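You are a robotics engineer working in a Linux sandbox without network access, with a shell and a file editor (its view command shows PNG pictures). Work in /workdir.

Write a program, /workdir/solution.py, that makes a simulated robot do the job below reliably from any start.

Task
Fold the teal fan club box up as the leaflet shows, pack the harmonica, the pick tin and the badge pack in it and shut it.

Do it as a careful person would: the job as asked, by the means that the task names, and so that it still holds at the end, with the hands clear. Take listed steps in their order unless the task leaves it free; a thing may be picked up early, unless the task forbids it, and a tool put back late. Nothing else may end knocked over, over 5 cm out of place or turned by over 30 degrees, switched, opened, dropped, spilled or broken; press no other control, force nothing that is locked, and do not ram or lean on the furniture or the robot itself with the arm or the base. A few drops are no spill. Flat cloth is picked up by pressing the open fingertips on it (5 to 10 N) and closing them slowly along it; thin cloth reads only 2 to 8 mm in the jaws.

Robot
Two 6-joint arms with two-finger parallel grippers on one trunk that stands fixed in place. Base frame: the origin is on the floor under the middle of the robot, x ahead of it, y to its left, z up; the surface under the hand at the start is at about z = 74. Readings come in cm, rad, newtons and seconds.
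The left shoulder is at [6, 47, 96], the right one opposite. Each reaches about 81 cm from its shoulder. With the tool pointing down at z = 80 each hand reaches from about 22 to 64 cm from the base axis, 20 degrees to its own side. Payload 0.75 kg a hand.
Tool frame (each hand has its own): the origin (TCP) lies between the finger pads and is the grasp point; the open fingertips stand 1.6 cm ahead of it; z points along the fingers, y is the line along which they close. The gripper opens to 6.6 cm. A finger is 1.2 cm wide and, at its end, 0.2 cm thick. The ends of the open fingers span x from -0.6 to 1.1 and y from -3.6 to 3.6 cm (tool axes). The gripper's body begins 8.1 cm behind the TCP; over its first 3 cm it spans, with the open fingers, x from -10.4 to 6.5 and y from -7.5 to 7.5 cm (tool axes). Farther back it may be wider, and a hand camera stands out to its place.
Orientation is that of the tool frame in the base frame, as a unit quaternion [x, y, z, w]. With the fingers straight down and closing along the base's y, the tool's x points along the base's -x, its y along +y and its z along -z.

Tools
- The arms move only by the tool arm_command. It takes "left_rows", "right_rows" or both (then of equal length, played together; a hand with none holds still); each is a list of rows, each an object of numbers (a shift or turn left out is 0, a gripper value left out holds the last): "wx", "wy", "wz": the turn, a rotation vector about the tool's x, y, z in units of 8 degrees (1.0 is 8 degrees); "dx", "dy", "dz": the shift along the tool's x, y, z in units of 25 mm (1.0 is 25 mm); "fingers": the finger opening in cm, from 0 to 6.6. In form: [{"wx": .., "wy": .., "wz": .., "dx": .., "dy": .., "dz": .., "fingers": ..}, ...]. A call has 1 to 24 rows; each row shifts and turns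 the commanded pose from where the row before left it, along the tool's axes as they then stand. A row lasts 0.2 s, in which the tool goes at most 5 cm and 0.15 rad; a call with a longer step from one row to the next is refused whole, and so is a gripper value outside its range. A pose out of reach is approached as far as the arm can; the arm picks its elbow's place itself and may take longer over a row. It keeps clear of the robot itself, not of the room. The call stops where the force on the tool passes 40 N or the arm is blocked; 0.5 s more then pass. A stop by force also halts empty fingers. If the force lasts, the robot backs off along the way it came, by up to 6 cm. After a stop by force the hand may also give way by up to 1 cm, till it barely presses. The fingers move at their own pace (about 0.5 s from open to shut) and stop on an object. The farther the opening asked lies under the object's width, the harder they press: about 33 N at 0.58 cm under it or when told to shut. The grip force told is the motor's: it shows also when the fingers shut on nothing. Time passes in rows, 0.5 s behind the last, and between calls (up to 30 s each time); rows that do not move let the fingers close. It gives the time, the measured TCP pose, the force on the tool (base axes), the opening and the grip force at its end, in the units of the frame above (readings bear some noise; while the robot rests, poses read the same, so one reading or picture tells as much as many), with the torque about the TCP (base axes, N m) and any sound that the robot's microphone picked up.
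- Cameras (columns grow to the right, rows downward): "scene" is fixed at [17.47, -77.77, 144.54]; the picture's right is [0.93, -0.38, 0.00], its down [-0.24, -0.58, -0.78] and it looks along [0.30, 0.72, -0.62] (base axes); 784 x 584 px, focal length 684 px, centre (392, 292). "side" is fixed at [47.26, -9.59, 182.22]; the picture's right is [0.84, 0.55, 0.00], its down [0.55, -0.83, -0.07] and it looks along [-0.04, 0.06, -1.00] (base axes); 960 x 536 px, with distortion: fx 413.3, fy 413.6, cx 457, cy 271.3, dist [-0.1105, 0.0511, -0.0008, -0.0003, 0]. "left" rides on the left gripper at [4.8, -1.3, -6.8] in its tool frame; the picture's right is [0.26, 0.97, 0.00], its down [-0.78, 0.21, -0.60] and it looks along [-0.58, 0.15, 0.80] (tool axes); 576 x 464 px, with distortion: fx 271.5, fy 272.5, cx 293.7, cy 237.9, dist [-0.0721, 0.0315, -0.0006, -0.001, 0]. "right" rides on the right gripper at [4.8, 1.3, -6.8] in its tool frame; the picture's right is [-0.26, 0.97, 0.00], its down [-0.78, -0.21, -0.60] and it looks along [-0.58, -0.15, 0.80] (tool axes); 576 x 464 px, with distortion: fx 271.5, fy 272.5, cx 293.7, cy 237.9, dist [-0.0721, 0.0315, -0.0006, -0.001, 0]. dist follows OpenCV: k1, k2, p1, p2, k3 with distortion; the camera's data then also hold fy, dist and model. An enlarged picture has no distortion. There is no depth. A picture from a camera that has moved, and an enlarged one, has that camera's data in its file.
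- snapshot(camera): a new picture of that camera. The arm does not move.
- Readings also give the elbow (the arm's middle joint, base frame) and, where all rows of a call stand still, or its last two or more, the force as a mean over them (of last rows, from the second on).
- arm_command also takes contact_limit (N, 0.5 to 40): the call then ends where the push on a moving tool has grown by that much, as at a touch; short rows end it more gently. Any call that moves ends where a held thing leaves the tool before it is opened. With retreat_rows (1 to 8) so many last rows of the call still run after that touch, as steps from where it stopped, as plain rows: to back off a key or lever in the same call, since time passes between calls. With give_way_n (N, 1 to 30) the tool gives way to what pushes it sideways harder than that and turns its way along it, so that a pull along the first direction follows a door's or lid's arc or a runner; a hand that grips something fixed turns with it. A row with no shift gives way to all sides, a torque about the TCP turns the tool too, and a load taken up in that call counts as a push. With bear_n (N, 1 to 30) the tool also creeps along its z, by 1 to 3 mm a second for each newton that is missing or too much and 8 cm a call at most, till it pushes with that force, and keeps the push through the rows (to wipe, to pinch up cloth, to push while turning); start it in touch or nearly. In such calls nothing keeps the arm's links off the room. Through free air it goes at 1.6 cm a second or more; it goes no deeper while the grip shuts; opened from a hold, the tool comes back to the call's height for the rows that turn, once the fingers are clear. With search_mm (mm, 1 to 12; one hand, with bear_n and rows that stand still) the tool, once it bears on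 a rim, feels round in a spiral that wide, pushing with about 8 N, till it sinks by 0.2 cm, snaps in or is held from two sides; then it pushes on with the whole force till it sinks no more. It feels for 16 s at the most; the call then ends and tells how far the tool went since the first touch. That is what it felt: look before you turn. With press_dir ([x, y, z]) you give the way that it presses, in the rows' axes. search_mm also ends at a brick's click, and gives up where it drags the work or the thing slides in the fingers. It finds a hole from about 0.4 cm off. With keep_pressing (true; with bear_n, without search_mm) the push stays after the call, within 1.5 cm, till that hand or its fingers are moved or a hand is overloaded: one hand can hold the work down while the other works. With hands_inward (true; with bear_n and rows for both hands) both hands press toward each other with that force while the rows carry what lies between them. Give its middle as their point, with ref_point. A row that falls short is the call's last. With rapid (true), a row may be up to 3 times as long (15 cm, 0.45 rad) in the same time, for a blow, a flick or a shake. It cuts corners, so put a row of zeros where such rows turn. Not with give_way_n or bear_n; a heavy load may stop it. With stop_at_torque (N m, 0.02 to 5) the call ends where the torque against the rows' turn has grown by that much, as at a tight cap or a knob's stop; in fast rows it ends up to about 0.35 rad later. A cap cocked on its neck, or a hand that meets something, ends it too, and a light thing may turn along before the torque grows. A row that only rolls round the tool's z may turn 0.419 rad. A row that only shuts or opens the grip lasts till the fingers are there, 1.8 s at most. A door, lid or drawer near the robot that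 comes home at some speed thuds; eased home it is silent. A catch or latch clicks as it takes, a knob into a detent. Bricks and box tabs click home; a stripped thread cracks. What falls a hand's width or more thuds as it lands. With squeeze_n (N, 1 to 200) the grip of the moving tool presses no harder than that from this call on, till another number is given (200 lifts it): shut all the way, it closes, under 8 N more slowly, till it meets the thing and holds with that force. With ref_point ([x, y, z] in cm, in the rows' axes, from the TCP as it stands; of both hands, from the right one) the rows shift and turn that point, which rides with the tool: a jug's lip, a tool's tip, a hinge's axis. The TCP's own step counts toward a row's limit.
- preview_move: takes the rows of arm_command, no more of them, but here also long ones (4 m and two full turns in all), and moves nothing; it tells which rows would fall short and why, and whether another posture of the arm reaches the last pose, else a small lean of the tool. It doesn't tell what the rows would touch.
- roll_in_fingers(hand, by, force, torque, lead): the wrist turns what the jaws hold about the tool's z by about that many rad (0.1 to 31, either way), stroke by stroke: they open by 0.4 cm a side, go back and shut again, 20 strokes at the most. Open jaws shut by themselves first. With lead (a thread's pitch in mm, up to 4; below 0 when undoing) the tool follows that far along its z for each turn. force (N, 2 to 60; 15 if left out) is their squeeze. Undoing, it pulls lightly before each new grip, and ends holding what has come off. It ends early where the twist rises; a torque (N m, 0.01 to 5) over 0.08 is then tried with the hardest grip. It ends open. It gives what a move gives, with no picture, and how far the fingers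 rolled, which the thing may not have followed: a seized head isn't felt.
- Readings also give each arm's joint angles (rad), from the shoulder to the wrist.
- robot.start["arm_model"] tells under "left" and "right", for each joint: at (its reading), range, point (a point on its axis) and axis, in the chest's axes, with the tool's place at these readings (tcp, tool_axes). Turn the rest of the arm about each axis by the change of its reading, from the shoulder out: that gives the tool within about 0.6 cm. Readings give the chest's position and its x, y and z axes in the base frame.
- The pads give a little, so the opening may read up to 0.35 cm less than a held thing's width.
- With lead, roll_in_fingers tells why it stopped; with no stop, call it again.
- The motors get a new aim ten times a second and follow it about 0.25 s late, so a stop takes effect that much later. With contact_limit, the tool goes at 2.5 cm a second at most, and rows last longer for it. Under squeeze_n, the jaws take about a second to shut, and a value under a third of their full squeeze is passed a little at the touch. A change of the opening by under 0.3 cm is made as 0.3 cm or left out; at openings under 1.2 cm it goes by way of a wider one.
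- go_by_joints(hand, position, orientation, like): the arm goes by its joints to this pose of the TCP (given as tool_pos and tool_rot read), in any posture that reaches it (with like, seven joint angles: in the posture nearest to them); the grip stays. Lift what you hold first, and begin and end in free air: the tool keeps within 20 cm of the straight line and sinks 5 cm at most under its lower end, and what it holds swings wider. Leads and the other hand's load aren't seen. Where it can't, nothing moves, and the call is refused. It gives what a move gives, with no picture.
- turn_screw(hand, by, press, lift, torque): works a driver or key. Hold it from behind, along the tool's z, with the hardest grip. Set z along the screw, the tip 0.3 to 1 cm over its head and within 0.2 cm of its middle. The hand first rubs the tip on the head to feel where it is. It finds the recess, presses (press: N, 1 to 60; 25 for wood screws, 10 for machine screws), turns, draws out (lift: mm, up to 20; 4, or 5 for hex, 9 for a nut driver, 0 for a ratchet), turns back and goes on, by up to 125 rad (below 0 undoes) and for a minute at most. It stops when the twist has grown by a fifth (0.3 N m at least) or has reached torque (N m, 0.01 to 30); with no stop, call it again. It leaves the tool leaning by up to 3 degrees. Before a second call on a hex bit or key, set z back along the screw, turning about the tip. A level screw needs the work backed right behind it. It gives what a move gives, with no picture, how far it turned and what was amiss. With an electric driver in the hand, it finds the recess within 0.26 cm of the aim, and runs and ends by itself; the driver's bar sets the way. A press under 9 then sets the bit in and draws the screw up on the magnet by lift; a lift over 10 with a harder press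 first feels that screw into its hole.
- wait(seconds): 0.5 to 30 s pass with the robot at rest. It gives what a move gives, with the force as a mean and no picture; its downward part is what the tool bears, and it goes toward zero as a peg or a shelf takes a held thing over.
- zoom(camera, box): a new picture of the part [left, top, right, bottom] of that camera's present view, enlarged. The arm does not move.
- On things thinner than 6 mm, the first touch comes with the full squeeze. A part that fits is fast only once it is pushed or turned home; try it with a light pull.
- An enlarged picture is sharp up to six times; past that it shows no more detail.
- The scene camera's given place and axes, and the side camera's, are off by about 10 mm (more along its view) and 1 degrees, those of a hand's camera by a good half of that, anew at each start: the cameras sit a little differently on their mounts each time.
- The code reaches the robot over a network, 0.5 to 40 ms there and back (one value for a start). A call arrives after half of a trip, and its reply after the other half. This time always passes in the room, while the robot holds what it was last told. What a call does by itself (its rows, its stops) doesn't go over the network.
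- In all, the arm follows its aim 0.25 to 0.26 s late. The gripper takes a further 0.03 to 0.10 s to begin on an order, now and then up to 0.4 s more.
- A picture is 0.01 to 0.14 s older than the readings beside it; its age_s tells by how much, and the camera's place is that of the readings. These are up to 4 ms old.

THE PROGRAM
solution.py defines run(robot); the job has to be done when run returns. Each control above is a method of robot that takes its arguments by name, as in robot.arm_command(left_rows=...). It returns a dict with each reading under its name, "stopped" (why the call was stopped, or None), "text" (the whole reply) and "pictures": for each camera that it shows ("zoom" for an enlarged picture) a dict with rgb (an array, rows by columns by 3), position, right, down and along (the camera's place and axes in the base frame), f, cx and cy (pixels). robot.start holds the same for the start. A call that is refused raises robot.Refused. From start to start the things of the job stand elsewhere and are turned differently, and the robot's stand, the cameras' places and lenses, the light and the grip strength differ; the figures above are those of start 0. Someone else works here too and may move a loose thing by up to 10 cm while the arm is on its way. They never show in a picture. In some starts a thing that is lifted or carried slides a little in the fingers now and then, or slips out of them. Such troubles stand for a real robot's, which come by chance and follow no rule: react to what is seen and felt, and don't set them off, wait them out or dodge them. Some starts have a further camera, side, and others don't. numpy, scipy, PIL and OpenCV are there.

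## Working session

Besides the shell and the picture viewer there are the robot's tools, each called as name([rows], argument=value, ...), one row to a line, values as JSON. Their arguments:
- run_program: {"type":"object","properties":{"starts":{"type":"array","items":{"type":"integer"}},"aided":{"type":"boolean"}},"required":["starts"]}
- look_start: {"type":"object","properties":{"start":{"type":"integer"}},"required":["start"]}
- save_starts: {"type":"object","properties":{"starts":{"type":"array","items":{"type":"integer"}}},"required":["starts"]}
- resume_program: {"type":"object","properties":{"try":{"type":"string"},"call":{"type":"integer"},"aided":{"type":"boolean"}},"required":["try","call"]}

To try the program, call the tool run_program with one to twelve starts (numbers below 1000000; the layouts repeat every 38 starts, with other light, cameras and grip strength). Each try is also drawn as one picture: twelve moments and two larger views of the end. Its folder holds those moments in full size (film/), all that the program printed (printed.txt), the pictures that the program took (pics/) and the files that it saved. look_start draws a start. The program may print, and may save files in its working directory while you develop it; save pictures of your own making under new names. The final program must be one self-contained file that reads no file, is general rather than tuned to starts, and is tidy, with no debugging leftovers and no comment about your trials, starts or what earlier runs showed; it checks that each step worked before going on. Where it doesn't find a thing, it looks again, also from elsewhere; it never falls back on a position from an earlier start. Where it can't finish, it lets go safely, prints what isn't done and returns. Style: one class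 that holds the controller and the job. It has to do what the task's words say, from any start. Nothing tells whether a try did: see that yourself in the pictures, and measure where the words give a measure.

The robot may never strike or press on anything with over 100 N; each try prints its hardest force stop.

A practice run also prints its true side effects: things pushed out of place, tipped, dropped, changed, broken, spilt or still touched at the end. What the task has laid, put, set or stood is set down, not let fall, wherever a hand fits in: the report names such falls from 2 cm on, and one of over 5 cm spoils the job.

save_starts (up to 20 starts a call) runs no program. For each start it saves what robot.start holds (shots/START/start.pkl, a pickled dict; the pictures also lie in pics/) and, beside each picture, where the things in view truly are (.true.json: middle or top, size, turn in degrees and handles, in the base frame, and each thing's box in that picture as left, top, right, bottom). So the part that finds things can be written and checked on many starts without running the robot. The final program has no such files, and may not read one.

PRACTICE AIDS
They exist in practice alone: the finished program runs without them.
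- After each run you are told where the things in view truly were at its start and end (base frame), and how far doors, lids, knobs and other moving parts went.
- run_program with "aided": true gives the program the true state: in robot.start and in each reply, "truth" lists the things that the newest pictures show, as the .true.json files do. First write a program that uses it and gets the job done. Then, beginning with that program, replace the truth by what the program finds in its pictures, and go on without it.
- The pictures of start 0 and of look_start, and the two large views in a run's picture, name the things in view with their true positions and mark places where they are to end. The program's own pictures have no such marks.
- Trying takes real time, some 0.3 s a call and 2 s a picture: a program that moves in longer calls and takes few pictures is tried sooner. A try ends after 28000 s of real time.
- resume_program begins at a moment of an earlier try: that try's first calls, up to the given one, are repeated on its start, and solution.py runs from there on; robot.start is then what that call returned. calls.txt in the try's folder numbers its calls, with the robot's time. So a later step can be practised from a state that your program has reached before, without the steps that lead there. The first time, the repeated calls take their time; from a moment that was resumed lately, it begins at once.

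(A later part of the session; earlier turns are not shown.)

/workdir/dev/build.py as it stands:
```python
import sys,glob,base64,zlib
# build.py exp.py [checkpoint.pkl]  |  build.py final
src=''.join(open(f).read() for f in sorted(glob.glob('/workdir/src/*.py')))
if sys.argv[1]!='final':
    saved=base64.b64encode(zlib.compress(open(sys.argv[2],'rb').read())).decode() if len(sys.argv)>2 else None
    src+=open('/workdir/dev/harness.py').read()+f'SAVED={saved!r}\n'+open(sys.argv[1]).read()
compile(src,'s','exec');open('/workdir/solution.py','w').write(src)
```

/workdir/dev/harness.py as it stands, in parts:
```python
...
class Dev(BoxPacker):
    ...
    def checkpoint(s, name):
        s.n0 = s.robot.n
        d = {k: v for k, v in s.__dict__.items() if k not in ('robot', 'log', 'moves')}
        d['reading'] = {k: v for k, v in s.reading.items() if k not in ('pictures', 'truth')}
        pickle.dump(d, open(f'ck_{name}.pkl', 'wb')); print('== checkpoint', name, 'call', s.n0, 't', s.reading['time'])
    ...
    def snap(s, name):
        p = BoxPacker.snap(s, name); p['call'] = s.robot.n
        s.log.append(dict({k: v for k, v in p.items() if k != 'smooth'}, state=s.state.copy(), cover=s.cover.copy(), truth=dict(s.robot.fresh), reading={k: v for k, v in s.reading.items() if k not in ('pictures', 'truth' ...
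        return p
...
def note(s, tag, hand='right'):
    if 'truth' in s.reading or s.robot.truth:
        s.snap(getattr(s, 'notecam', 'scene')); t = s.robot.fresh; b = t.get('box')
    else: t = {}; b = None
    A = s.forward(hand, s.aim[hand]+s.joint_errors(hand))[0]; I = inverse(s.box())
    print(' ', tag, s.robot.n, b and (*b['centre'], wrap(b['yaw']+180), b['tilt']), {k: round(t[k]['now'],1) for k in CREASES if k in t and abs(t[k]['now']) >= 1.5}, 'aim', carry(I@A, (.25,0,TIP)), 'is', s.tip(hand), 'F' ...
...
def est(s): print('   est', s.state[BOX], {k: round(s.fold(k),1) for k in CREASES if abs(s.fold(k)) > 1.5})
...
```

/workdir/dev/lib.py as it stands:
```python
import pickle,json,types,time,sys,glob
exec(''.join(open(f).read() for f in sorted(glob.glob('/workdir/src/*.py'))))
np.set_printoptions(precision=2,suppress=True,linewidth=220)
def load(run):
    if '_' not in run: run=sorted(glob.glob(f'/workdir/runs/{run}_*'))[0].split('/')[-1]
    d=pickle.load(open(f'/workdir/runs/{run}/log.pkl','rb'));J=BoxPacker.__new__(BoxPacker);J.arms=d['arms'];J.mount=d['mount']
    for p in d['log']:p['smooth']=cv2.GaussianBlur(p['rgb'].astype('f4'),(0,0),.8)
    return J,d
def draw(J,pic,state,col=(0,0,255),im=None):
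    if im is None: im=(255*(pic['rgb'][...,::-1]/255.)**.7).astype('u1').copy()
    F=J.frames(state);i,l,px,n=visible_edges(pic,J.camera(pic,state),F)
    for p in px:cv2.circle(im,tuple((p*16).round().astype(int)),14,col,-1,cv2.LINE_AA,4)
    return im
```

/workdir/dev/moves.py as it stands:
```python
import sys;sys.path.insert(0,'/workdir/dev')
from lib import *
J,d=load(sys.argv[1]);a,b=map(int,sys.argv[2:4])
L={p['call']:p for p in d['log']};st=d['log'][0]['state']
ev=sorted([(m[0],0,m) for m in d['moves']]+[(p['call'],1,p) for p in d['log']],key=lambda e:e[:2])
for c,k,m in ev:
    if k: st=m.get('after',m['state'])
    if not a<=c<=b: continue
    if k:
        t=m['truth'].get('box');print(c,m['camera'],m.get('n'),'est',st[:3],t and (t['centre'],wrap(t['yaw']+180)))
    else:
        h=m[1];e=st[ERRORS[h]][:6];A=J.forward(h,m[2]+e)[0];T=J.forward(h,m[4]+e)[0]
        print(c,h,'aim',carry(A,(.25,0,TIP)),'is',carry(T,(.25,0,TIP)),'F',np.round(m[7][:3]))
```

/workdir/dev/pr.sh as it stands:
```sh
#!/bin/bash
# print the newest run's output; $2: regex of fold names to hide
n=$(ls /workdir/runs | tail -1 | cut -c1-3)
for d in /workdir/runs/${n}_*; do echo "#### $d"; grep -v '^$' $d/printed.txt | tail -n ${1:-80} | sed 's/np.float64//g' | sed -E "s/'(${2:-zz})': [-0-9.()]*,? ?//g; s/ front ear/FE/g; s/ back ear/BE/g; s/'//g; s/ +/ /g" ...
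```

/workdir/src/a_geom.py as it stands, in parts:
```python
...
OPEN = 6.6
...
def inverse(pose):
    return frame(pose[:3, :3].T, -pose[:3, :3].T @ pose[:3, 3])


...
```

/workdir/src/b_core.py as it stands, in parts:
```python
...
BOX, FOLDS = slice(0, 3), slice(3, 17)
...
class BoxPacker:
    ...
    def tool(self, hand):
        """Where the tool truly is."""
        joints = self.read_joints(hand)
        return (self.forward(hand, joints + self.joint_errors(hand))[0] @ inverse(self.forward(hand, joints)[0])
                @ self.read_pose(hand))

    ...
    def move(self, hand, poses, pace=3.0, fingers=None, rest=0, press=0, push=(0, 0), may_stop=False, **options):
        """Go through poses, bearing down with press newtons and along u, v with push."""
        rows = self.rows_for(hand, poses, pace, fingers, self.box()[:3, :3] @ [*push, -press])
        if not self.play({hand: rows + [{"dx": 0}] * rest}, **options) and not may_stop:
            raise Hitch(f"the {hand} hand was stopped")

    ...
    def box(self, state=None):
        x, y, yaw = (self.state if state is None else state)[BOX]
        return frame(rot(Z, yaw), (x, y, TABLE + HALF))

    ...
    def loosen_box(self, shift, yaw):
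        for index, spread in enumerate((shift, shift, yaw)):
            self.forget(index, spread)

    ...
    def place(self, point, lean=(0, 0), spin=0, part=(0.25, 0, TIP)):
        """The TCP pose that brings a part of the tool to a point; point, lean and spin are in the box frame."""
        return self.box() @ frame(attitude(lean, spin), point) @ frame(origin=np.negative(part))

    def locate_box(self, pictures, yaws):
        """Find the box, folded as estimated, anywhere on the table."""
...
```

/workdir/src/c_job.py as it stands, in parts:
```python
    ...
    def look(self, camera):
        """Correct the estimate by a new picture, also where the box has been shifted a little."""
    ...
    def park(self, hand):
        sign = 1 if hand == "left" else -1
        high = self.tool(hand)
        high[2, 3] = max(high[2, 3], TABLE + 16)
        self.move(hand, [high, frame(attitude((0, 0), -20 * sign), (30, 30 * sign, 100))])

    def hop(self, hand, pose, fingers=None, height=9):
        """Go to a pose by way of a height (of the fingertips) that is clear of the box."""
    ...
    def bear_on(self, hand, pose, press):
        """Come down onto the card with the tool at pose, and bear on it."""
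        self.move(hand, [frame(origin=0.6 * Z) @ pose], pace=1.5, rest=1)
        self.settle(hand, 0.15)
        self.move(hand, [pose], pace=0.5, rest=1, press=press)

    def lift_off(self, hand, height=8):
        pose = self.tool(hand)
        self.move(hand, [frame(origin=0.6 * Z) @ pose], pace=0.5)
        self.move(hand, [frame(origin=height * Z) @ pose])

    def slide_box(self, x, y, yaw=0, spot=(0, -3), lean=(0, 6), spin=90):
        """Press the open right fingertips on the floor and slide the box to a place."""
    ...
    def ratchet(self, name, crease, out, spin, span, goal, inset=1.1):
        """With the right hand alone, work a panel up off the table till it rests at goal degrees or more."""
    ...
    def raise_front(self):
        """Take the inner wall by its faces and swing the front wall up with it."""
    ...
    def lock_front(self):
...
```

resume_program(try="025_start2", call=154, aided=true)

```text
start 2: the program ran to its end; ended at 446 s after 161 calls; force stops 0; side effects: none; picture: runs/039_start2/film.png
truly, at the start (base frame, cm): teal fan club box middle [39.8, -9.8, 74.1], turned 174.0 degrees; harmonica middle [49.1, 19.6, 75.8], turned 95.0 degrees; teal fan club box inside top [39.8, -9.9, 74.3], turned 174.0 degrees; pick tin middle [41.1, 18.8, 75.8], turned 95.0 degrees; badge pack middle [31.6, 18.0, 75.9], turned 95.0 degrees; teal fan club box right side middle [29.2, -8.7, 74.1], turned to -0.0 degrees (shut 90.0, open 0.0); teal fan club box right front ear middle [30.3, 2.5, 74.1], turned to -0.0 degrees (shut 90.0, open 0.0); teal fan club box right back ear middle [28.1, -19.8, 74.1], turned to 0.0 degrees (shut 90.0, open 0.0); picking board middle [39.6, 18.7, 74.4], turned 95.0 degrees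; teal fan club box front wall middle [40.9, 1.3, 74.1], turned to -0.0 degrees (shut 90.0, open 0.0); teal fan club box back wall middle [38.7, -20.9, 74.1], turned to -0.0 degrees (shut 90.0, open 0.0); teal fan club box wall top middle [41.2, 4.2, 74.1], turned to -0.0 degrees (shut 90.0, open 0.0); teal fan club box inner wall middle [41.5, 7.0, 74.1], turned to 0.0 degrees (shut 90.0, open 0.0); teal fan club box left side middle [50.4, -10.8, 74.1], turned to -0.0 degrees (shut 90.0, open 0.0); teal fan club box right lid wing middle [28.0, -30.9, 74.1], turned to 0.0 degrees (shut 90.0, open 0.0); teal fan club box left front ear middle [51.5, 0.4, 74.1], turned to -0.0 degrees (shut 90.0, open 0.0)
truly, at the end (base frame, cm): teal fan club box middle [35.2, -19.9, 74.2], turned 179.0 degrees; harmonica middle [49.1, 19.6, 75.8], turned 95.0 degrees; teal fan club box inside top [35.2, -20.0, 74.3], turned 179.0 degrees; pick tin middle [41.1, 18.8, 75.8], turned 95.0 degrees; badge pack middle [31.6, 18.0, 75.9], turned 95.0 degrees; teal fan club box right back ear middle [29.1, -29.2, 77.0], turned to 66.8 degrees (shut 90.0, open 0.0); teal fan club box left back ear middle [41.1, -29.3, 77.1], turned to 68.5 degrees (shut 90.0, open 0.0); teal fan club box back wall middle [35.0, -31.0, 74.2], turned to 0.1 degrees (shut 90.0, open 0.0); teal fan club box right side middle [26.7, -19.7, 76.6], turned to 80.6 degrees (shut 90.0, open 0.0); teal fan club box left side middle [43.8, -20.0, 76.6], turned to 79.6 degrees (shut 90.0, open 0.0); teal fan club box left front ear middle [41.5, -10.3, 77.1], turned to 61.9 degrees (shut 90.0, open 0.0); teal fan club box right front ear middle [29.4, -9.9, 77.0], turned to 59.4 degrees (shut 90.0, open 0.0); teal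 fan club box front wall middle [35.4, -8.7, 74.2], turned to -0.0 degrees (shut 90.0, open 0.0); teal fan club box lid middle [34.8, -41.7, 74.2], turned to -0.1 degrees (shut 90.0, open 0.0); teal fan club box wall top middle [35.5, -5.8, 74.2], turned to 1.1 degrees (shut 90.0, open 0.0); teal fan club box right lid wing middle [25.2, -41.8, 74.2], turned to 0.5 degrees (shut 90.0, open 0.0)
truly, parts that move: teal fan club box right side turns from 90 (shut) to 0 (open) degrees: -0 at the start, -0 to 139.3 on the way, 80.6 at the end; teal fan club box right front ear turns from 90 (shut) to 0 (open) degrees: -0 at the start, -6.7 to 117.4 on the way, 59.4 at the end; teal fan club box right back ear turns from 90 (shut) to 0 (open) degrees: 0 at the start, -6.7 to 130.3 on the way, 66.8 at the end; teal fan club box front wall turns from 90 (shut) to 0 (open) degrees: -0 at the start, -0.1 to 0.3 on the way, -0 at the end; teal fan club box back wall turns from 90 (shut) to 0 (open) degrees: -0 at the start, -0.6 to 0.2 on the way, 0.1 at the end; teal fan club box wall top turns from 90 (shut) to 0 (open) degrees: -0 at the start, -0 to 1.1 on the way, 1.1 at the end; teal fan club box inner wall turns from 90 (shut) to 0 (open) degrees: 0 at the start, 0 to 0 on the way, -0 at the end; teal fan club box left side turns from 90 (shut) to 0 (open) degrees: -0 at the start, -0 to 142 on the way, 79.6 at the end
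```

```bash
cd /workdir; dev/pr.sh 80
```

```text
#### /workdir/runs/039_start2
 slid 165 (38.5, -20.0, 74.1, 0.0, 0) {near: 64.0, far: 64.2} aim [ 0.07 -3.05 7. ] is [ 0.18 -3.02 6.78] F [-0. -1. -5.] w 6.59 0.0
 hold 172 (38.5, -20.0, 74.2, 0.0, 0) {near: 64.0, far: 64.2} aim [-0. 11.2 0.25] is [ 0.05 11.16 0.35] F [-9. 16. 28.] w 0.0 20.8
 pushed 179 (38.7, -20.2, 74.1, 0.0, 0) {near: 139.3, nearFE: -6.7, nearBE: -6.7, far: 64.2} aim [-5.37 -2. 2.69] is [-5.4 -2.45 2.31] F [-9. -4. 5.] w 0.0 3.5
 side 185 (38.7, -20.2, 74.2, 0.0, 0) {near: 82.1, far: 64.2} aim [-3.26 -2.74 11. ] is [-3.16 -2.73 10.93] F [-4. -3. 0.] w 6.59 0.1
 est [ 39.33 -20.15 0.52] {near: (82.6), nearFE: (-2.0), far: (64.8)}
 pushed 192 (37.9, -20.5, 74.1, -3.0, 0) {near: 82.1, far: 134.4} aim [ 5.37 -2. 2.69] is [ 5.23 -2.4 2.31] F [10. 1. 0.] w 0.0 1.4
 side 198 (37.9, -20.5, 74.2, -3.0, 0) {near: 82.1, far: 79.3} aim [ 4.06 -2.45 11. ] is [ 4.13 -2.31 10.96] F [ 7. 4. -2.] w 6.59 0.1
 est [ 38.52 -20.49 -2.9 ] {near: (82.1), nearFE: (-2.0), far: (79.7), farFE: (-2.0)}
 pushed 205 (37.8, -20.5, 74.1, -4.0, 0) {near: 82.1, far: 142.0, farFE: -12.0, farBE: -12.2} aim [ 5.1 -2. 2.38] is [ 5.37 -1.98 2.44] F [9. 1. 6.] w 0.0 6.5
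 side 211 (37.8, -20.5, 74.1, -4.0, 0) {near: 82.1, far: 84.3} aim [ 3.09 -2.91 11. ] is [ 3.04 -2.8 10.79] F [ 6. 3. -1.] w 6.59 0.0
 est [ 38.41 -20.52 -3.4 ] {near: (82.3), nearFE: (-2.1), far: (84.8), farFE: (-2.0)}
== checkpoint set call 211 t 306.7
 down 217 (37.8, -20.6, 74.1, -4.0, 0) {near: 82.1, far: 84.2} aim [ -8.79 -12.67 1.04] is [ -8.55 -12.63 0.89] F [-2. -2. 3.] w 3.29 0.1
 third 219 (37.8, -20.6, 74.2, -4.0, 0) {near: 82.1, nearBE: 50.2} aim [ -4.15 -11.96 1.43] is [ -4.14 -11.86 1.26] F [-5. -1. 2.] w 3.29 0.2
 half 221 (37.8, -20.6, 74.2, -4.0, 0) {near: 82.1, nearBE: 84.6, far: 84.2} aim [-2.43 -9.65 1.66] is [-2.32 -9.77 1.42] F [-5. -3. 2.] w 3.29 0.1
 pushed 223 (37.8, -20.6, 74.2, -4.0, 0) {near: 80.0, nearBE: 130.3, far: 84.2} aim [-3.41 -4.87 2.12] is [-3.16 -5.05 2.05] F [ 4. 0. -4.] w 3.29 0.0
 ear 230 (37.8, -20.6, 74.2, -4.0, 0) {near: 80.0, nearBE: 67.1, far: 84.2} aim [-4.46 -4.69 11. ] is [-4.4 -4.81 10.84] F [-5. -3. -1.] w 6.59 0.1
 est [ 38.51 -20.44 -3.37] {near: (79.7), nearBE: (67.5), far: (84.9), farFE: (-2.0)}
 down 238 (37.8, -20.6, 74.2, -4.0, 0) {near: 80.0, far: 84.2} aim [ 8.57 -12.69 1.07] is [ 8.67 -12.67 1.11] F [-5. -1. 3.] w 3.29 0.0
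 third 240 (37.8, -20.6, 74.2, -4.0, 0) {nearBE: 67.1, far: 84.2, farBE: 38.7} aim [ 4.09 -11.96 1.33] is [ 4.18 -12.19 1.43] F [ 6. -0. -4.] w 3.29 0.2
 half 242 (37.8, -20.6, 74.2, -4.0, 0) {nearBE: 67.1, far: 84.2, farBE: 77.0} aim [ 2.37 -9.64 1.5 ] is [ 2.44 -9.94 1.47] F [ 5. -0. -4.] w 3.29 0.0
 pushed 244 (37.8, -20.6, 74.2, -4.0, 0) {near: 80.0, nearBE: 67.1, far: 80.8, farBE: 134.2} aim [ 3.34 -4.87 1.98] is [ 3.49 -5.04 2.01] F [-5. -2. 3.] w 3.29 0.1
 ear 251 (37.8, -20.6, 74.2, -4.0, 0) {near: 80.0, nearBE: 67.0, far: 80.8, farBE: 68.8} aim [ 5.06 -4.97 11. ] is [ 5.29 -5.09 11.03] F [-6. -3. -1.] w 6.59 0.1
 est [ 38.4 -20.51 -3.34] {near: (80.2), nearBE: (67.1), far: (81.0), farBE: (69.0)}
 slid 265 (35.1, -19.9, 74.1, -1.0, 0) {near: 80.0, nearBE: 66.9, far: 80.8, farBE: 68.6} aim [-0.45 -3.09 7. ] is [-0.56 -3.04 7.14] F [-1. -0. -5.] w 6.59 0.1
== checkpoint back call 265 t 382.8
 hold 274 (35.1, -19.9, 74.1, -1.0, 0) {near: 80.0, nearBE: 66.9, far: 80.8, farBE: 68.6} aim [ 0. -4. 0.25] is [-0.09 -4.24 0.25] F [-5. -4. 24.] w 6.51 0.1
 down 279 (35.2, -19.9, 74.1, -1.0, 0) {near: 80.0, nearBE: 66.9, far: 80.8, farBE: 68.6} aim [-8.91 12.64 1. ] is [-8.74 12.74 0.89] F [-3. 5. 4.] w 3.4 0.0
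 third 281 (35.2, -19.9, 74.1, -1.0, 0) {near: 80.7, nearFE: 40.7, nearBE: 66.9, far: 80.8, farBE: 68.6} aim [-4.21 11.97 1.5 ] is [-4.65 11.96 1.24] F [-6. 7. 3.] w 3.4 0.6
 half 283 (35.2, -19.9, 74.1, -1.0, 0) {near: 80.7, nearFE: 79.2, nearBE: 66.9, far: 80.8, farBE: 68.6} aim [-2.49 9.65 1.8 ] is [-2.51 9.78 1.56] F [-6. 8. 2.] w 3.4 0.3
 pushed 285 (35.2, -19.9, 74.1, -1.0, 0) {near: 80.7, nearFE: 117.4, nearBE: 66.9, far: 80.8, farBE: 68.6} aim [-2.93 5.72 2.16] is [-2.64 5.96 2. ] F [-6. 11. 3.] w 3.4 0.0
 ear 291 (35.2, -19.9, 74.1, -1.0, 0) {near: 80.7, nearFE: 59.4, nearBE: 66.9, far: 80.8, farBE: 68.6} aim [-4.38 12.92 11. ] is [-4.43 12.93 10.75] F [ 1. -5. -2.] w 6.59 0.0
 est [ 35.92 -19.81 -0.82] {near: (81.7), nearFE: (59.3), nearBE: (67.2), far: (80.9), farBE: (69.2)}
 down 300 (35.2, -19.9, 74.1, -1.0, 0) {near: 80.6, nearFE: 59.4, nearBE: 66.9, far: 80.8, farBE: 68.5} aim [ 8.85 12.67 1.02] is [ 9.02 12.85 0.82] F [-9. 9. 4.] w 3.4 0.0
 third 302 (35.2, -19.9, 74.1, -1.0, 0) {near: 80.6, nearFE: 59.4, nearBE: 66.9, far: 81.2, farFE: 29.0, farBE: 68.5} aim [ 4.21 11.96 1.53] is [ 4.93 12.3 1.6 ] F [ 8. -8. -4.] w 3.4 0.1
 half 304 (35.2, -19.9, 74.1, -1.0, 0) {near: 80.6, nearFE: 59.4, nearBE: 66.9, far: 79.6, farFE: 77.8, farBE: 68.5} aim [2.66 9.54 2.27] is [2.96 9.68 2.39] F [ 7. -9. -4.] w 3.4 0.0
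 pushed 306 (35.2, -19.9, 74.1, -1.0, 0) {near: 80.6, nearFE: 59.4, nearBE: 66.9, far: 79.6, farFE: 121.3, farBE: 68.5} aim [3.09 5.56 2.71] is [3.03 5.81 2.53] F [-6. 10. 2.] w 3.4 0.1
 ear 312 (35.2, -19.9, 74.1, -1.0, 0) {near: 80.6, nearFE: 59.4, nearBE: 66.8, far: 79.6, farFE: 61.9, farBE: 68.5} aim [ 4.85 12.9 11. ] is [ 4.98 12.87 11.23] F [ 7. -11. -3.] w 6.59 0.1
 est [ 36.09 -19.82 -0.9 ] {near: (81.6), nearFE: (59.5), nearBE: (67.2), far: (80.8), farFE: (62.4), farBE: (69.2)}
== checkpoint ears call 315 t 446.2
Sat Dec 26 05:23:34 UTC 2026
```

```bash
cd /workdir; cat > dev/e10.py <<'E'
def experiment(j):
    j.ratchet('inner', np.array([1.5,14.32]), np.array([0,1.]), 0, 4.78, 32, 0.3);j.est()
    j.slide_box(35.5,-20,spin=-90);j.note('slid')
    j.checkpoint('inner')
    j.raise_front()
    j.park('left')
    j.slide_box(35,-10,spin=-90);j.note('slid')
    j.checkpoint('front')
    j.lock_front()
E
python3 dev/build.py dev/e10.py runs/039_start2/ck_ears.pkl; python3 dev/mock.py 2
```

```text
== checkpoint inner call 343 t 32.8
MOCK call 370 after off hands/stand/table/card/items [99.    8.99  8.16  0.63 21.9 ]
== checkpoint front call 374 t 78.0
MOCK call 381 after slid hands/stand/table/card/items [99.    9.01  4.64  3.15  1.04]
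MOCK call 382 after A 19.5 4.2 hands/stand/table/card/items [99.    9.01  4.64  3.15  0.94]
MOCK call 385 after A 11 3.4 hands/stand/table/card/items [99.    9.01  4.64  0.11  3.25]
MOCK call 387 after B 3.2 28 4.7 hands/stand/table/card/items [5.94 9.01 4.64 0.21 6.54]
MOCK call 393 after B 1.5 0 0.6 hands/stand/table/card/items [ 3.69  9.01  4.64  0.77 22.1 ]
MOCK call 395 after opened hands/stand/table/card/items [ 3.98  9.01  4.64  0.68 22.1 ]
ok 396 106
```

resume_program(try="039_start2", call=315, aided=true)

```text
start 2: the program ran to its end; ended at 747 s after 230 calls; force stops 1, the hardest at 40 N; side effects: none; picture: runs/040_start2/film.png
truly, at the start (base frame, cm): teal fan club box middle [39.8, -9.8, 74.1], turned 174.0 degrees; harmonica middle [49.1, 19.6, 75.8], turned 95.0 degrees; teal fan club box inside top [39.8, -9.9, 74.3], turned 174.0 degrees; pick tin middle [41.1, 18.8, 75.8], turned 95.0 degrees; badge pack middle [31.6, 18.0, 75.9], turned 95.0 degrees; teal fan club box right side middle [29.2, -8.7, 74.1], turned to -0.0 degrees (shut 90.0, open 0.0); teal fan club box right front ear middle [30.3, 2.5, 74.1], turned to -0.0 degrees (shut 90.0, open 0.0); teal fan club box right back ear middle [28.1, -19.8, 74.1], turned to 0.0 degrees (shut 90.0, open 0.0); picking board middle [39.6, 18.7, 74.4], turned 95.0 degrees; teal fan club box front wall middle [40.9, 1.3, 74.1], turned to -0.0 degrees (shut 90.0, open 0.0); teal fan club box back wall middle [38.7, -20.9, 74.1], turned to -0.0 degrees (shut 90.0, open 0.0); teal fan club box wall top middle [41.2, 4.2, 74.1], turned to -0.0 degrees (shut 90.0, open 0.0); teal fan club box inner wall middle [41.5, 7.0, 74.1], turned to 0.0 degrees (shut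 90.0, open 0.0); teal fan club box left side middle [50.4, -10.8, 74.1], turned to -0.0 degrees (shut 90.0, open 0.0); teal fan club box right lid wing middle [28.0, -30.9, 74.1], turned to 0.0 degrees (shut 90.0, open 0.0); teal fan club box left front ear middle [51.5, 0.4, 74.1], turned to -0.0 degrees (shut 90.0, open 0.0)
truly, at the end (base frame, cm): teal fan club box middle [34.6, -20.0, 74.1], turned -172.0 degrees; harmonica middle [49.1, 19.6, 75.8], turned 95.0 degrees; teal fan club box inside top [34.7, -20.2, 74.3], turned -172.0 degrees; pick tin middle [41.1, 18.8, 75.8], turned 95.0 degrees; badge pack middle [31.6, 18.0, 75.9], turned 95.0 degrees; teal fan club box right back ear middle [30.0, -30.2, 77.0], turned to 66.1 degrees (shut 90.0, open 0.0); teal fan club box right side middle [26.1, -21.2, 76.6], turned to 80.4 degrees (shut 90.0, open 0.0); teal fan club box left back ear middle [41.7, -28.5, 76.9], turned to 67.7 degrees (shut 90.0, open 0.0); teal fan club box back wall middle [36.2, -31.1, 74.1], turned to 0.0 degrees (shut 90.0, open 0.0); teal fan club box left side middle [43.0, -18.8, 76.7], turned to 84.2 degrees (shut 90.0, open 0.0); teal fan club box right front ear middle [27.2, -11.1, 77.0], turned to 58.7 degrees (shut 90.0, open 0.0); teal fan club box left front ear middle [39.0, -9.6, 76.9], turned to 62.6 degrees (shut 90.0, open 0.0); teal fan club box front wall middle [33.0, -8.9, 74.2], turned to 0.0 degrees (shut 90.0, open 0.0); teal fan club box wall top middle [32.6, -6.1, 74.2], turned to 1.0 degrees (shut 90.0, open 0.0); teal fan club box lid middle [37.7, -41.6, 74.1], turned to -0.0 degrees (shut 90.0, open 0.0); teal fan club box inner wall middle [32.4, -4.7, 76.4], turned to 61.6 degrees (shut 90.0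, open 0.0)
truly, parts that move: teal fan club box right side turns from 90 (shut) to 0 (open) degrees: -0 at the start, -0 to 139.3 on the way, 80.4 at the end; teal fan club box right front ear turns from 90 (shut) to 0 (open) degrees: -0 at the start, -6.7 to 117.4 on the way, 58.7 at the end; teal fan club box right back ear turns from 90 (shut) to 0 (open) degrees: 0 at the start, -6.7 to 130.3 on the way, 66.1 at the end; teal fan club box front wall turns from 90 (shut) to 0 (open) degrees: -0 at the start, -3 to 1.5 on the way, 0 at the end; teal fan club box back wall turns from 90 (shut) to 0 (open) degrees: -0 at the start, -1.4 to 0.3 on the way, 0 at the end; teal fan club box wall top turns from 90 (shut) to 0 (open) degrees: -0 at the start, -4.7 to 11.8 on the way, 1 at the end; teal fan club box inner wall turns from 90 (shut) to 0 (open) degrees: 0 at the start, 0 to 115.7 on the way, 61.6 at the end; teal fan club box left side turns from 90 (shut) to 0 (open) degrees: -0 at the start, -0 to 142 on the way, 84.2 at the end
```

```bash
cd /workdir; dev/pr.sh 80 "[a-z]* back ear"
```

```text
#### /workdir/runs/040_start2
 closed 321 (35.3, -19.7, 74.2, -1.0, 0) {near: 80.6, nearFE: 59.4, far: 79.6, farFE: 61.9, } aim [ 1.5 16.81 0.06] is [ 1.46 16.69 0.09] F [-3. -5. 18.] w 5.4 3.3
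 rolled 325 (35.4, -19.9, 74.1, -1.0, 0) {near: 80.6, nearFE: 59.3, far: 90.6, farFE: 66.6, } aim [ 1.46 16.44 1.37] is [ 0.41 16.46 1.05] F [-4. 3. 18.] w 4.25 0.0
 rest 328 (35.4, -20.2, 74.2, -1.0, 0) {near: 80.6, nearFE: 59.3, far: 84.6, farFE: 61.9, } aim [ 0.42 17.88 0.17] is [ 0.47 17.24 0.15] F [ -7. -10. 17.] w 6.33 2.3
 lifted 335 (35.4, -20.3, 74.2, -1.0, 0) {near: 80.6, nearFE: 59.3, far: 84.6, farFE: 61.9, } aim [ 1.57 10.84 11. ] is [ 1.61 10.74 10.84] F [ 5. 8. -1.] w 6.55 0.0
 closed 343 (35.4, -20.1, 74.2, -1.0, 0) {near: 80.6, nearFE: 59.2, far: 84.6, farFE: 61.8, } aim [ 1.5 16.81 0.03] is [ 1.37 16.72 0.07] F [-2. -2. 18.] w 5.03 6.4
 rolled 347 (35.4, -20.2, 74.1, 0.0, 0) {top: 11.2, inner: 17.1, near: 80.6, nearFE: 59.2, far: 84.9, farFE: 80.3, } aim [ 1.37 16.48 1.3 ] is [ 1.32 16.29 1.25] F [ 3. 7. 15.] w 4.96 7.7
 rest 350 (35.4, -20.4, 74.2, -1.0, 0) {inner: 3.1, near: 80.6, nearFE: 59.2, far: 84.6, farFE: 62.0, } aim [ 1.32 17.37 0.17] is [ 1.39 16.98 0.15] F [ -6. -10. 18.] w 6.25 2.0
 closed 352 (35.4, -20.2, 74.2, -1.0, 0) {inner: 3.1, near: 80.6, nearFE: 59.2, far: 84.6, farFE: 61.9, } aim [ 1.32 17.37 0.17] is [ 1.47 16.79 0.11] F [-2. -3. 19.] w 5.51 3.6
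 rolled 356 (36.4, -20.6, 74.3, 2.0, 1) {front: 1.5, inner: 6.6, near: 80.6, nearFE: 59.1, far: 92.0, farFE: 92.5, } aim [ 1.44 15.8 2.4 ] is [ 1.21 15.51 2.22] F [-3. -2. 26.] w 1.78 0.0
 rest 359 (36.5, -21.1, 74.2, 1.0, 0) {front: -1.5, top: -2.8, inner: 4.0, near: 80.6, nearFE: 59.0, far: 84.6, farFE: 61.8, } aim [ 1.25 18.16 0.17] is [ 1.18 18.03 0.17] F [-6. -9. 17.] w 6.1 1.4
 lifted 366 (36.5, -21.1, 74.2, 1.0, 0) {inner: 5.6, near: 80.6, nearFE: 59.0, far: 84.6, farFE: 61.8, } aim [ 0.74 11.2 11. ] is [ 0.95 11.11 10.77] F [ 8. 7. -1.] w 6.59 0.1
 closed 372 (36.5, -21.1, 74.2, 1.0, 0) {inner: 5.7, near: 80.6, nearFE: 59.0, far: 84.6, farFE: 61.8, } aim [ 1.5 16.81 0.17] is [ 1.29 16.53 0.13] F [-4. -6. 23.] w 5.07 6.7
 rolled 376 (36.9, -21.2, 74.2, 1.0, 0) {top: -2.7, inner: 3.7, near: 80.6, nearFE: 59.0, far: 84.6, farFE: 61.6, } aim [ 1.27 15.61 2.24] is [ 0.55 14.74 0.18] F [1. 4. 9.] w 0.0 4.4
 rest 379 (36.8, -21.5, 74.2, 1.0, 0) {front: -1.6, top: -2.9, inner: 4.2, near: 80.6, nearFE: 59.0, far: 84.6, farFE: 61.6, } aim [ 0.55 17.99 0.17] is [ 0.78 17.59 0.15] F [-4. -7. 17.] w 6.07 1.9
 lifted 386 (36.8, -21.5, 74.2, 1.0, 0) {inner: 5.6, near: 80.6, nearFE: 59.0, far: 84.6, farFE: 61.6, } aim [ 1.27 10.78 11. ] is [ 1.42 10.8 10.74] F [ 8. 8. -2.] w 6.59 0.2
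 closed 395 (36.8, -21.5, 74.2, 1.0, 0) {top: 1.5, inner: 5.7, near: 80.6, nearFE: 59.0, far: 84.6, farFE: 61.6, } aim [ 1.5 16.81 0.17] is [ 1.48 16.39 0.11] F [-7. -7. 20.] w 5.37 4.1
 rolled 399 (37.8, -22.1, 74.3, 5.0, 1) {front: 1.5, inner: 12.0, near: 80.6, nearFE: 58.9, far: 92.0, farFE: 93.6, } aim [ 1.49 15.42 2.35] is [ 1.28 15.08 2.13] F [-7. -3. 28.] w 1.33 0.1
 rest 402 (37.9, -22.5, 74.3, 5.0, 1) {front: -2.2, top: -3.8, inner: 5.5, near: 80.6, nearFE: 58.8, far: 84.6, farFE: 61.9, } aim [ 1.3 17.88 0.17] is [ 1.05 17.72 0.16] F [-7. -8. 16.] w 6.03 1.6
 lifted 409 (37.9, -22.8, 74.2, 5.0, 0) {top: -1.5, inner: 9.4, near: 80.6, nearFE: 58.8, far: 84.5, farFE: 61.8, } aim [ 1.15 11.61 11. ] is [ 1.19 11.51 10.81] F [ 7. 6. -1.] w 6.59 0.1
 closed 418 (37.9, -22.7, 74.2, 4.0, 0) {inner: 9.5, near: 80.6, nearFE: 58.8, far: 84.5, farFE: 61.8, } aim [ 1.5 16.81 0.17] is [ 1.55 16.5 0.11] F [-8. -7. 19.] w 5.14 7.0
 rolled 422 (39.2, -23.1, 74.2, 8.0, 0) {top: 11.6, inner: 46.7, near: 80.6, nearFE: 58.8, far: 92.0, farFE: 94.9, } aim [ 1.53 15.57 2.27] is [ 1.49 15.71 2.78] F [-6. -0. 34.] w 3.03 4.6
 STOPPED call 423 stopped in row 5 (right hand): the held thing left the tool; the commanded pose is now the measured one
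 rest 425 (39.1, -23.9, 74.3, 8.0, 1) {front: -2.4, top: -4.7, inner: 6.6, near: 80.6, nearFE: 58.7, far: 84.6, farFE: 62.0, } aim [ 1.55 17.8 0.17] is [ 1.34 17.65 0.14] F [-5. -6. 16.] w 5.74 0.6
 closed 427 (39.3, -23.1, 74.3, 8.0, 1) {front: -3.0, top: -4.7, inner: 7.1, near: 80.6, nearFE: 58.7, far: 84.6, farFE: 61.8, } aim [ 1.55 17.8 0.17] is [ 1.61 17.07 0.13] F [-6. -9. 18.] w 3.07 9.4
 rolled 431 (39.3, -24.2, 74.3, 8.0, 1) {front: -2.9, top: -4.6, inner: 6.8, near: 80.5, nearFE: 58.7, far: 84.5, farFE: 61.7, } aim [ 1.6 16.78 1.15] is [ 1.3 15.89 0.18] F [4. 7. 6.] w 0.0 21.2
 rest 434 (39.3, -24.9, 74.3, 8.0, 1) {front: -2.9, top: -4.6, inner: 6.9, near: 80.5, nearFE: 58.6, far: 84.5, farFE: 61.6, } aim [ 1.3 19.24 0.17] is [ 1.47 18.29 0.1 ] F [ -8. -10. 19.] w 6.36 2.9
 lifted 441 (39.3, -25.0, 74.2, 8.0, 0) {inner: 15.3, near: 80.5, nearFE: 58.6, far: 84.4, farFE: 61.6, } aim [ 1.2 12.57 10.99] is [ 1.39 12.53 10.76] F [ 7. 6. -1.] w 6.59 0.2
 closed 447 (39.3, -24.9, 74.2, 8.0, 0) {inner: 15.4, near: 80.5, nearFE: 58.6, far: 84.4, farFE: 61.5, } aim [ 1.5 16.81 0.17] is [ 1.37 16.46 0.08] F [-3. -4. 22.] w 4.74 6.6
 STOPPED call 450 stopped in row 14 (right hand): the force on the tool passed its limit at 40 N (the readings are from after the stop); the commanded pose is now the measured one
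 rolled 451 (40.7, -25.2, 74.2, 12.0, 0) {top: 6.7, inner: 63.4, near: 80.5, nearFE: 58.6, far: 89.8, farFE: 97.0, } aim [ 1.67 15.27 2.65] is [ 1.62 15.3 2.63] F [1. 1. 4.] w 2.96 4.6
 rest 454 (40.5, -25.1, 74.2, 11.0, 0) {inner: 26.2, near: 80.5, nearFE: 58.6, far: 84.6, farFE: 62.0, } aim [ 1.65 17.26 0.17] is [ 1.7 16.76 0.07] F [-6. -7. 19.] w 5.55 2.1
 lifted 461 (40.4, -25.2, 74.2, 11.0, 0) {inner: 26.2, near: 80.5, nearFE: 58.6, far: 84.6, farFE: 61.9, } aim [ 0.96 10.67 11. ] is [ 1.06 10.65 10.85] F [ 8. 5. -1.] w 6.55 0.1
 closed 470 (40.5, -24.9, 74.2, 11.0, 0) {inner: 26.5, near: 80.5, nearFE: 58.6, far: 84.6, farFE: 61.9, } aim [ 1.5 16.81 0.17] is [ 1.55 16.35 0.08] F [-5. -5. 20.] w 4.37 9.9
 rolled 474 (41.5, -24.8, 74.1, 13.0, 0) {top: 4.3, inner: 106.7, near: 80.5, nearFE: 58.6, far: 92.1, farFE: 113.1, } aim [ 1.54 15.55 1.98] is [ 2.21 14.08 2.03] F [-3. -5. 29.] w 1.33 10.0
 rest 477 (41.5, -24.4, 74.1, 10.0, 0) {top: 1.7, inner: 62.7, near: 80.4, nearFE: 59.2, far: 84.6, farFE: 63.0, } aim [ 2.24 16.45 0.17] is [ 2.13 16.36 0.09] F [-8. -4. 14.] w 5.18 0.6
 lifted 484 (41.6, -24.7, 74.2, 10.0, 0) {inner: 62.6, near: 80.4, nearFE: 59.2, far: 84.6, farFE: 62.9, } aim [ 0.04 10.11 11. ] is [ 0.18 10.14 10.97] F [ 9. 6. -1.] w 6.59 0.2
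 est [ 42.38 -24.59 9.91] {inner: (63.6), near: (81.1), nearFE: (59.4), far: (83.9), farFE: (62.3), }
Traceback (most recent call last):
 File "solution.py", line 1133, in run
 try: experiment(j)
 ~~~~~~~~~~^^^
 File "solution.py", line 1148, in experiment
 j.slide_box(35.5,-20,spin=-90);j.note(slid)
 ~~~~~~~~~~~^^^^^^^^^^^^^^^^^^^
 File "solution.py", line 842, in slide_box
 raise Trouble("the box could not be slid into reach")
<run_path>.Trouble: the box could not be slid into reach
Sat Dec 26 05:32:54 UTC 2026
```

```bash
cd /workdir; python3 dev/moves.py 040 484 545 | cut -c1-150; python3 dev/moves.py 020 1 36 | cut -c1-150 | tail -22
```

```text
484 scene None est [ 42.38 -24.59   9.91] ([41.6, -24.7, 74.2], 10.0)
485 right aim [ 42.9  -27.54  81.15] is [ 42.93 -27.5   81.17] F [0. 2. 3.]
486 right True est [ 42.31 -24.6    9.93] ([41.6, -24.7, 74.2], 10.0)
487 right aim [ 42.83 -27.55  75.  ] is [ 42.78 -27.53  74.97] F [ 1. -0.  3.]
488 right aim [ 42.83 -27.55  74.4 ] is [ 42.54 -27.61  74.21] F [-3. -1. 13.]
489 right aim [ 35.5 -23.   74.4] is [ 34.91 -22.62  74.3 ] F [ 5. -0.  6.]
490 right aim [ 34.94 -22.57  74.9 ] is [ 34.69 -22.65  74.61] F [ 2.  2. -4.]
491 right aim [ 34.94 -22.57  78.3 ] is [ 34.87 -22.59  78.18] F [-1. -0. -4.]
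492 right aim [ 35.23 -22.53  81.15] is [ 35.33 -22.5   81.19] F [ 0.  1. -5.]
493 right True est [ 35.85 -20.15   9.53] ([35.2, -20.2, 74.1], 9.0)
494 right aim [ 36.34 -23.11  75.  ] is [ 36.38 -23.03  74.96] F [-4. -2.  2.]
495 right aim [ 36.34 -23.11  74.4 ] is [ 36.29 -23.09  74.29] F [-2. -1. 11.]
496 right aim [ 35.5 -23.   74.4] is [ 35.51 -23.13  74.3 ] F [7. 2. 4.]
497 right aim [ 35.49 -23.12  74.85] is [ 35.37 -23.08  74.74] F [ 4.  3. -4.]
498 right aim [ 35.49 -23.12  78.25] is [ 35.37 -23.15  78.13] F [-1.  1. -4.]
499 right aim [ 35.54 -23.12  81.15] is [ 35.57 -23.15  81.13] F [-1. -0. -5.]
500 right True est [ 35.26 -20.     8.67] ([34.6, -20.0, 74.2], 8.0)
501 right aim [ 35.71 -22.97  75.  ] is [ 35.77 -23.04  74.92] F [-4. -4.  2.]
502 right aim [ 35.71 -22.97  74.4 ] is [ 35.75 -23.08  74.21] F [-3. -2. 12.]
503 right aim [ 35.5 -23.   74.4] is [ 35.86 -23.51  74.27] F [5. 0. 6.]
504 right aim [ 35.87 -23.5   74.86] is [ 35.8  -23.43  74.78] F [ 4.  3. -4.]
505 right aim [ 35.87 -23.5   78.26] is [ 35.89 -23.62  78.15] F [-1. -0. -4.]
506 right aim [ 35.79 -23.43  81.15] is [ 35.77 -23.5   81.02] F [-0.  0. -4.]
507 right True est [ 35.21 -20.     8.7 ] ([34.6, -20.0, 74.1], 8.0)
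508 right aim [ 35.67 -22.97  75.  ] is [ 35.76 -22.93  74.95] F [-2. -3.  3.]
509 right aim [ 35.66 -22.97  74.4 ] is [ 35.68 -23.    74.31] F [-2. -4. 13.]
510 right aim [ 35.5 -23.   74.4] is [ 35.7  -23.45  74.23] F [ 1. -2.  5.]
511 right aim [ 35.77 -23.43  74.85] is [ 35.71 -23.39  74.82] F [ 5.  4. -4.]
512 right aim [ 35.77 -23.43  78.25] is [ 35.82 -23.4   78.13] F [-0. -1. -4.]
513 right aim [ 35.77 -23.35  81.15] is [ 35.82 -23.32  81.  ] F [ 0.  0. -5.]
514 right True est [ 35.28 -19.95   8.64] ([34.6, -20.0, 74.1], 8.0)
515 right aim [ 35.73 -22.92  75.  ] is [ 35.73 -22.91  74.89] F [-3. -3.  4.]
516 right aim [ 35.73 -22.92  74.4 ] is [ 35.68 -22.99  74.21] F [-2. -2. 11.]
517 right aim [ 35.5 -23.   74.4] is [ 35.74 -23.25  74.25] F [5. 2. 4.]
518 right aim [ 35.78 -23.24  74.86] is [ 35.72 -23.25  74.75] F [-1. -0. -5.]
519 right aim [ 35.78 -23.24  78.26] is [ 35.77 -23.19  78.07] F [-1. -0. -4.]
520 right aim [ 35.79 -23.23  81.15] is [ 35.82 -23.2   81.1 ] F [ 0. -1. -4.]
521 right True est [ 35.27 -19.94   8.61] ([34.6, -20.0, 74.1], 8.0)
522 right aim [ 35.72 -22.91  75.  ] is [ 35.96 -22.73  75.13] F [-0. -0.  2.]
523 right aim [ 35.72 -22.91  75.  ] is [ 35.79 -22.83  74.96] F [0. 1. 2.]
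524 right aim [ 35.72 -22.91  75.  ] is [ 35.62 -22.89  74.95] F [ 3.  3. -5.]
525 right aim [ 35.72 -22.91  74.4 ] is [ 35.43 -23.14  74.25] F [-3. -2. 17.]
526 right aim [ 35.5 -23.   74.4] is [ 35.49 -23.12  74.27] F [5. 4. 4.]
527 right aim [ 35.52 -23.15  74.88] is [ 35.41 -23.16  74.75] F [ 1.  1. -6.]
528 right aim [ 35.52 -23.15  78.28] is [ 35.57 -23.11  78.15] F [-1. -1. -4.]
529 right aim [ 35.79 -22.92  81.15] is [ 35.91 -22.92  81.09] F [-0.  0. -4.]
530 right True est [ 35.29 -19.93   8.61] ([34.6, -20.0, 74.1], 8.0)
531 right aim [ 35.74 -22.9   75.  ] is [ 35.54 -23.04  74.83] F [-1. -2.  2.]
532 right aim [ 35.74 -22.9   75.  ] is [ 35.82 -22.85  75.  ] F [ 1. -0. -5.]
533 right aim [ 35.74 -22.9   74.4 ] is [ 35.57 -23.09  74.21] F [-5. -5. 11.]
534 right aim [ 35.5 -23.   74.4] is [ 35.64 -23.38  74.24] F [6. 3. 3.]
535 right aim [ 35.69 -23.36  74.86] is [ 35.32 -23.54  74.65] F [ 2.  0. -5.]
536 right aim [ 35.69 -23.36  78.26] is [ 35.63 -23.35  78.21] F [-0.  0. -4.]
537 right aim [ 35.8  -23.25  81.15] is [ 35.81 -23.26  81.1 ] F [ 0. -1. -4.]
538 right True est [ 35.3  -19.93   8.4 ] ([34.6, -20.0, 74.1], 8.0)
539 right aim [ 35.74 -22.9   75.  ] is [ 35.68 -23.06  75.16] F [-4. -3.  2.]
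540 right aim [ 35.74 -22.9   75.  ] is [ 35.96 -22.79  74.97] F [-4. -2.  2.]
541 right aim [ 35.74 -22.9   75.  ] is [ 35.72 -22.78  74.95] F [ 4.  4. -5.]
542 right aim [ 35.73 -22.9   74.4 ] is [ 35.36 -23.03  74.27] F [-3. -3. 16.]
543 right aim [ 35.5 -23.   74.4] is [ 35.44 -23.12  74.24] F [4. 5. 5.]
544 right aim [ 35.49 -23.11  74.87] is [ 35.27 -23.2   74.77] F [ 3.  2. -6.]
545 right aim [ 35.49 -23.11  78.27] is [ 35.24 -23.12  78.22] F [-0.  1. -4.]
15 right 86 est [40.57 -9.75 -5.77] ([39.8, -9.8, 74.1], -6.0)
16 right None est [40.57 -9.75 -5.77] ([39.8, -9.8, 74.1], -6.0)
17 right aim [ 40.18 -13.74  81.31] is [ 40.26 -13.69  81.25] F [1. 1. 2.]
18 right 114 est [40.72 -9.7  -5.75] ([39.8, -9.8, 74.1], -6.0)
19 right aim [ 40.32 -13.68  75.  ] is [ 40.31 -13.66  74.87] F [1. 2. 3.]
20 right aim [ 40.32 -13.68  75.  ] is [ 40.18 -13.83  74.74] F [ 5.  4. -4.]
21 right aim [ 40.32 -13.68  75.  ] is [ 40.33 -13.74  74.91] F [-1.  1. -4.]
22 right aim [ 40.31 -13.68  74.4 ] is [ 40.38 -13.72  74.37] F [-4. -4. 16.]
23 right aim [ 36.  -25.   74.4] is [ 35.92 -24.56  74.28] F [7. 6. 7.]
24 right aim [ 35.98 -24.52  74.91] is [ 35.83 -24.59  74.73] F [ 0. -1. -5.]
25 right aim [ 35.98 -24.52  78.31] is [ 35.93 -24.52  78.16] F [ 0. -0. -5.]
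26 right aim [ 35.91 -24.45  81.15] is [ 36.08 -24.39  81.25] F [2. 0. 2.]
27 right 98 est [ 36.69 -19.09  -0.63] ([35.8, -19.0, 74.1], -1.0)
28 right aim [ 36.64 -23.09  75.  ] is [ 36.56 -23.14  75.01] F [-5. -2.  2.]
29 right aim [ 36.64 -23.09  74.4 ] is [ 36.49 -23.23  74.35] F [-7. -6. 16.]
30 right aim [ 36.  -25.   74.4] is [ 35.82 -24.54  74.27] F [5. 6. 5.]
31 right aim [ 35.9  -24.49  74.92] is [ 35.86 -24.47  74.96] F [-1. -1. -5.]
32 right aim [ 35.91 -24.49  78.32] is [ 35.8  -24.49  78.29] F [ 1. -1. -5.]
33 right aim [ 36.05 -24.35  81.15] is [ 35.98 -24.24  81.08] F [2. 1. 2.]
34 right 95 est [ 36.1 -20.1  -0.2] ([35.2, -20.2, 74.1], 0.0)
35 scene None est [ 36.1 -20.1  -0.2] ([35.2, -20.2, 74.1], 0.0)
36 right aim [ 46.4  -20.14  78.16] is [ 46.3  -20.08  78.1 ] F [-8. -4.  2.]
```

```bash
cd /workdir; cat > dev/e12.py <<'E'
def experiment(j):
    def drag(spot, lean, spin, goal, press, push=6, opening=OPEN):
        j.hop('right', j.place((*spot, 6), lean, spin), opening); j.look('right')
        hold = j.place((*spot, 0.25), lean, spin); j.bear_on('right', hold, press); j.note(f'down {spot} {lean} {press}')
        start = j.state[BOX].copy(); hold = inverse(j.box()) @ hold; goal = start + goal
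        way = (goal - start)[:2] @ j.box()[:2, :2]
        T0 = j.tool('right')
        j.move('right', [j.box(start + s * (goal - start)) @ hold for s in np.linspace(0, 1, 9)[1:]], 1.0, press=press, push=push * way / max(1, np.linalg.norm(way)), rest=1, may_stop=True)
        moved = j.tool('right') @ inverse(T0) @ j.box()
        print('   asked', goal - start, 'hand', moved[:2, 3] - start[:2], np.degrees(np.arctan2(moved[1, 0], moved[0, 0])) - start[2])
        j.state[BOX] = (start + goal) / 2; j.loosen_box(2, 8)
        j.lift_off('right', 8); j.note('  up')
        j.locate_box([j.snap('scene'), j.snap('right')], j.state[2] + np.arange(-21, 22, 3)); j.look('scene'); j.look('right'); print('   box', j.state[BOX] - start)
    drag((0, -3), (0, 0), 90, (6, 0, 0), 20, 9)
    drag((0, -3), (0, 0), 90, (-6, 0, -15), 20, 9)
    drag((0, -3), (0, 0), 90, (0, 0, 20), 20, 0)
    drag((0, -3), (0, 25), 90, (6, 0, 15), 20, 9)
    drag((0, -3), (0, 0), 90, (-6, 0, 0), 20, 9, 0)
    drag((0, -3), (0, 0), 90, (6, 0, -15), 8, 4)
E
python3 dev/build.py dev/e12.py runs/020_start2/ck_slid.pkl; python3 dev/mock.py 2
```

```text
MOCK call 49 after   up hands/stand/table/card/items [99.    0.   16.56 99.   20.96]
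ok 104 59
```

resume_program(try="020_start2", call=35, aided=true)

```text
start 2: the program ran to its end; ended at 109 s after 85 calls; force stops 1, the hardest at 40 N; side effects: none; picture: runs/041_start2/film.png
truly, at the start (base frame, cm): teal fan club box middle [39.8, -9.8, 74.1], turned 174.0 degrees; harmonica middle [49.1, 19.6, 75.8], turned 95.0 degrees; teal fan club box inside top [39.8, -9.9, 74.3], turned 174.0 degrees; pick tin middle [41.1, 18.8, 75.8], turned 95.0 degrees; badge pack middle [31.6, 18.0, 75.9], turned 95.0 degrees; teal fan club box right side middle [29.2, -8.7, 74.1], turned to -0.0 degrees (shut 90.0, open 0.0); teal fan club box right front ear middle [30.3, 2.5, 74.1], turned to -0.0 degrees (shut 90.0, open 0.0); teal fan club box right back ear middle [28.1, -19.8, 74.1], turned to 0.0 degrees (shut 90.0, open 0.0); picking board middle [39.6, 18.7, 74.4], turned 95.0 degrees; teal fan club box front wall middle [40.9, 1.3, 74.1], turned to -0.0 degrees (shut 90.0, open 0.0); teal fan club box back wall middle [38.7, -20.9, 74.1], turned to -0.0 degrees (shut 90.0, open 0.0); teal fan club box wall top middle [41.2, 4.2, 74.1], turned to -0.0 degrees (shut 90.0, open 0.0); teal fan club box inner wall middle [41.5, 7.0, 74.1], turned to 0.0 degrees (shut 90.0, open 0.0); teal fan club box left side middle [50.4, -10.8, 74.1], turned to -0.0 degrees (shut 90.0, open 0.0); teal fan club box right lid wing middle [28.0, -30.9, 74.1], turned to 0.0 degrees (shut 90.0, open 0.0); teal fan club box left front ear middle [51.5, 0.4, 74.1], turned to -0.0 degrees (shut 90.0, open 0.0)
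truly, at the end (base frame, cm): teal fan club box middle [37.1, -18.2, 74.1], turned 170.0 degrees; harmonica middle [49.1, 19.6, 75.8], turned 95.0 degrees; teal fan club box inside top [37.1, -18.4, 74.3], turned 170.0 degrees; pick tin middle [41.1, 18.8, 75.8], turned 95.0 degrees; badge pack middle [31.6, 18.0, 75.9], turned 95.0 degrees; teal fan club box back wall middle [35.1, -29.2, 74.1], turned to 0.0 degrees (shut 90.0, open 0.0); teal fan club box left side middle [47.6, -20.1, 74.2], turned to 0.5 degrees (shut 90.0, open 0.0); teal fan club box right side middle [26.6, -16.3, 74.2], turned to 0.4 degrees (shut 90.0, open 0.0); teal fan club box left back ear middle [45.6, -31.1, 74.2], turned to 0.3 degrees (shut 90.0, open 0.0); teal fan club box right back ear middle [24.6, -27.3, 74.2], turned to 0.4 degrees (shut 90.0, open 0.0); teal fan club box front wall middle [39.1, -7.2, 74.2], turned to 0.0 degrees (shut 90.0, open 0.0); teal fan club box wall top middle [39.6, -4.4, 74.2], turned to 0.0 degrees (shut 90.0, open 0.0); teal fan club box left front ear middle [49.6, -9.1, 74.2], turned to 0.2 degrees (shut 90.0, open 0.0); teal fan club box right front ear middle [28.7, -5.3, 74.2], turned to 0.3 degrees (shut 90.0, open 0.0); teal fan club box lid middle [33.2, -39.7, 74.1], turned to -0.0 degrees (shut 90.0, open 0.0); teal fan club box inner wall middle [40.1, -1.7, 74.2], turned to 0.0 degrees (shut 90.0, open 0.0)
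truly, parts that move: teal fan club box right side turns from 90 (shut) to 0 (open) degrees: -0 at the start, -0 to 0.4 on the way, 0.4 at the end; teal fan club box right front ear turns from 90 (shut) to 0 (open) degrees: -0 at the start, -0 to 0.4 on the way, 0.3 at the end; teal fan club box right back ear turns from 90 (shut) to 0 (open) degrees: 0 at the start, 0 to 0.4 on the way, 0.4 at the end; teal fan club box front wall turns from 90 (shut) to 0 (open) degrees: -0 at the start, -0 to 0.5 on the way, 0 at the end; teal fan club box back wall turns from 90 (shut) to 0 (open) degrees: -0 at the start, -0 to 0.1 on the way, 0 at the end; teal fan club box wall top turns from 90 (shut) to 0 (open) degrees: -0 at the start, -0 to -0 on the way, 0 at the end; teal fan club box inner wall turns from 90 (shut) to 0 (open) degrees: 0 at the start, 0 to 0 on the way, 0 at the end; teal fan club box left side turns from 90 (shut) to 0 (open) degrees: -0 at the start, -0 to 0.5 on the way, 0.5 at the end
```

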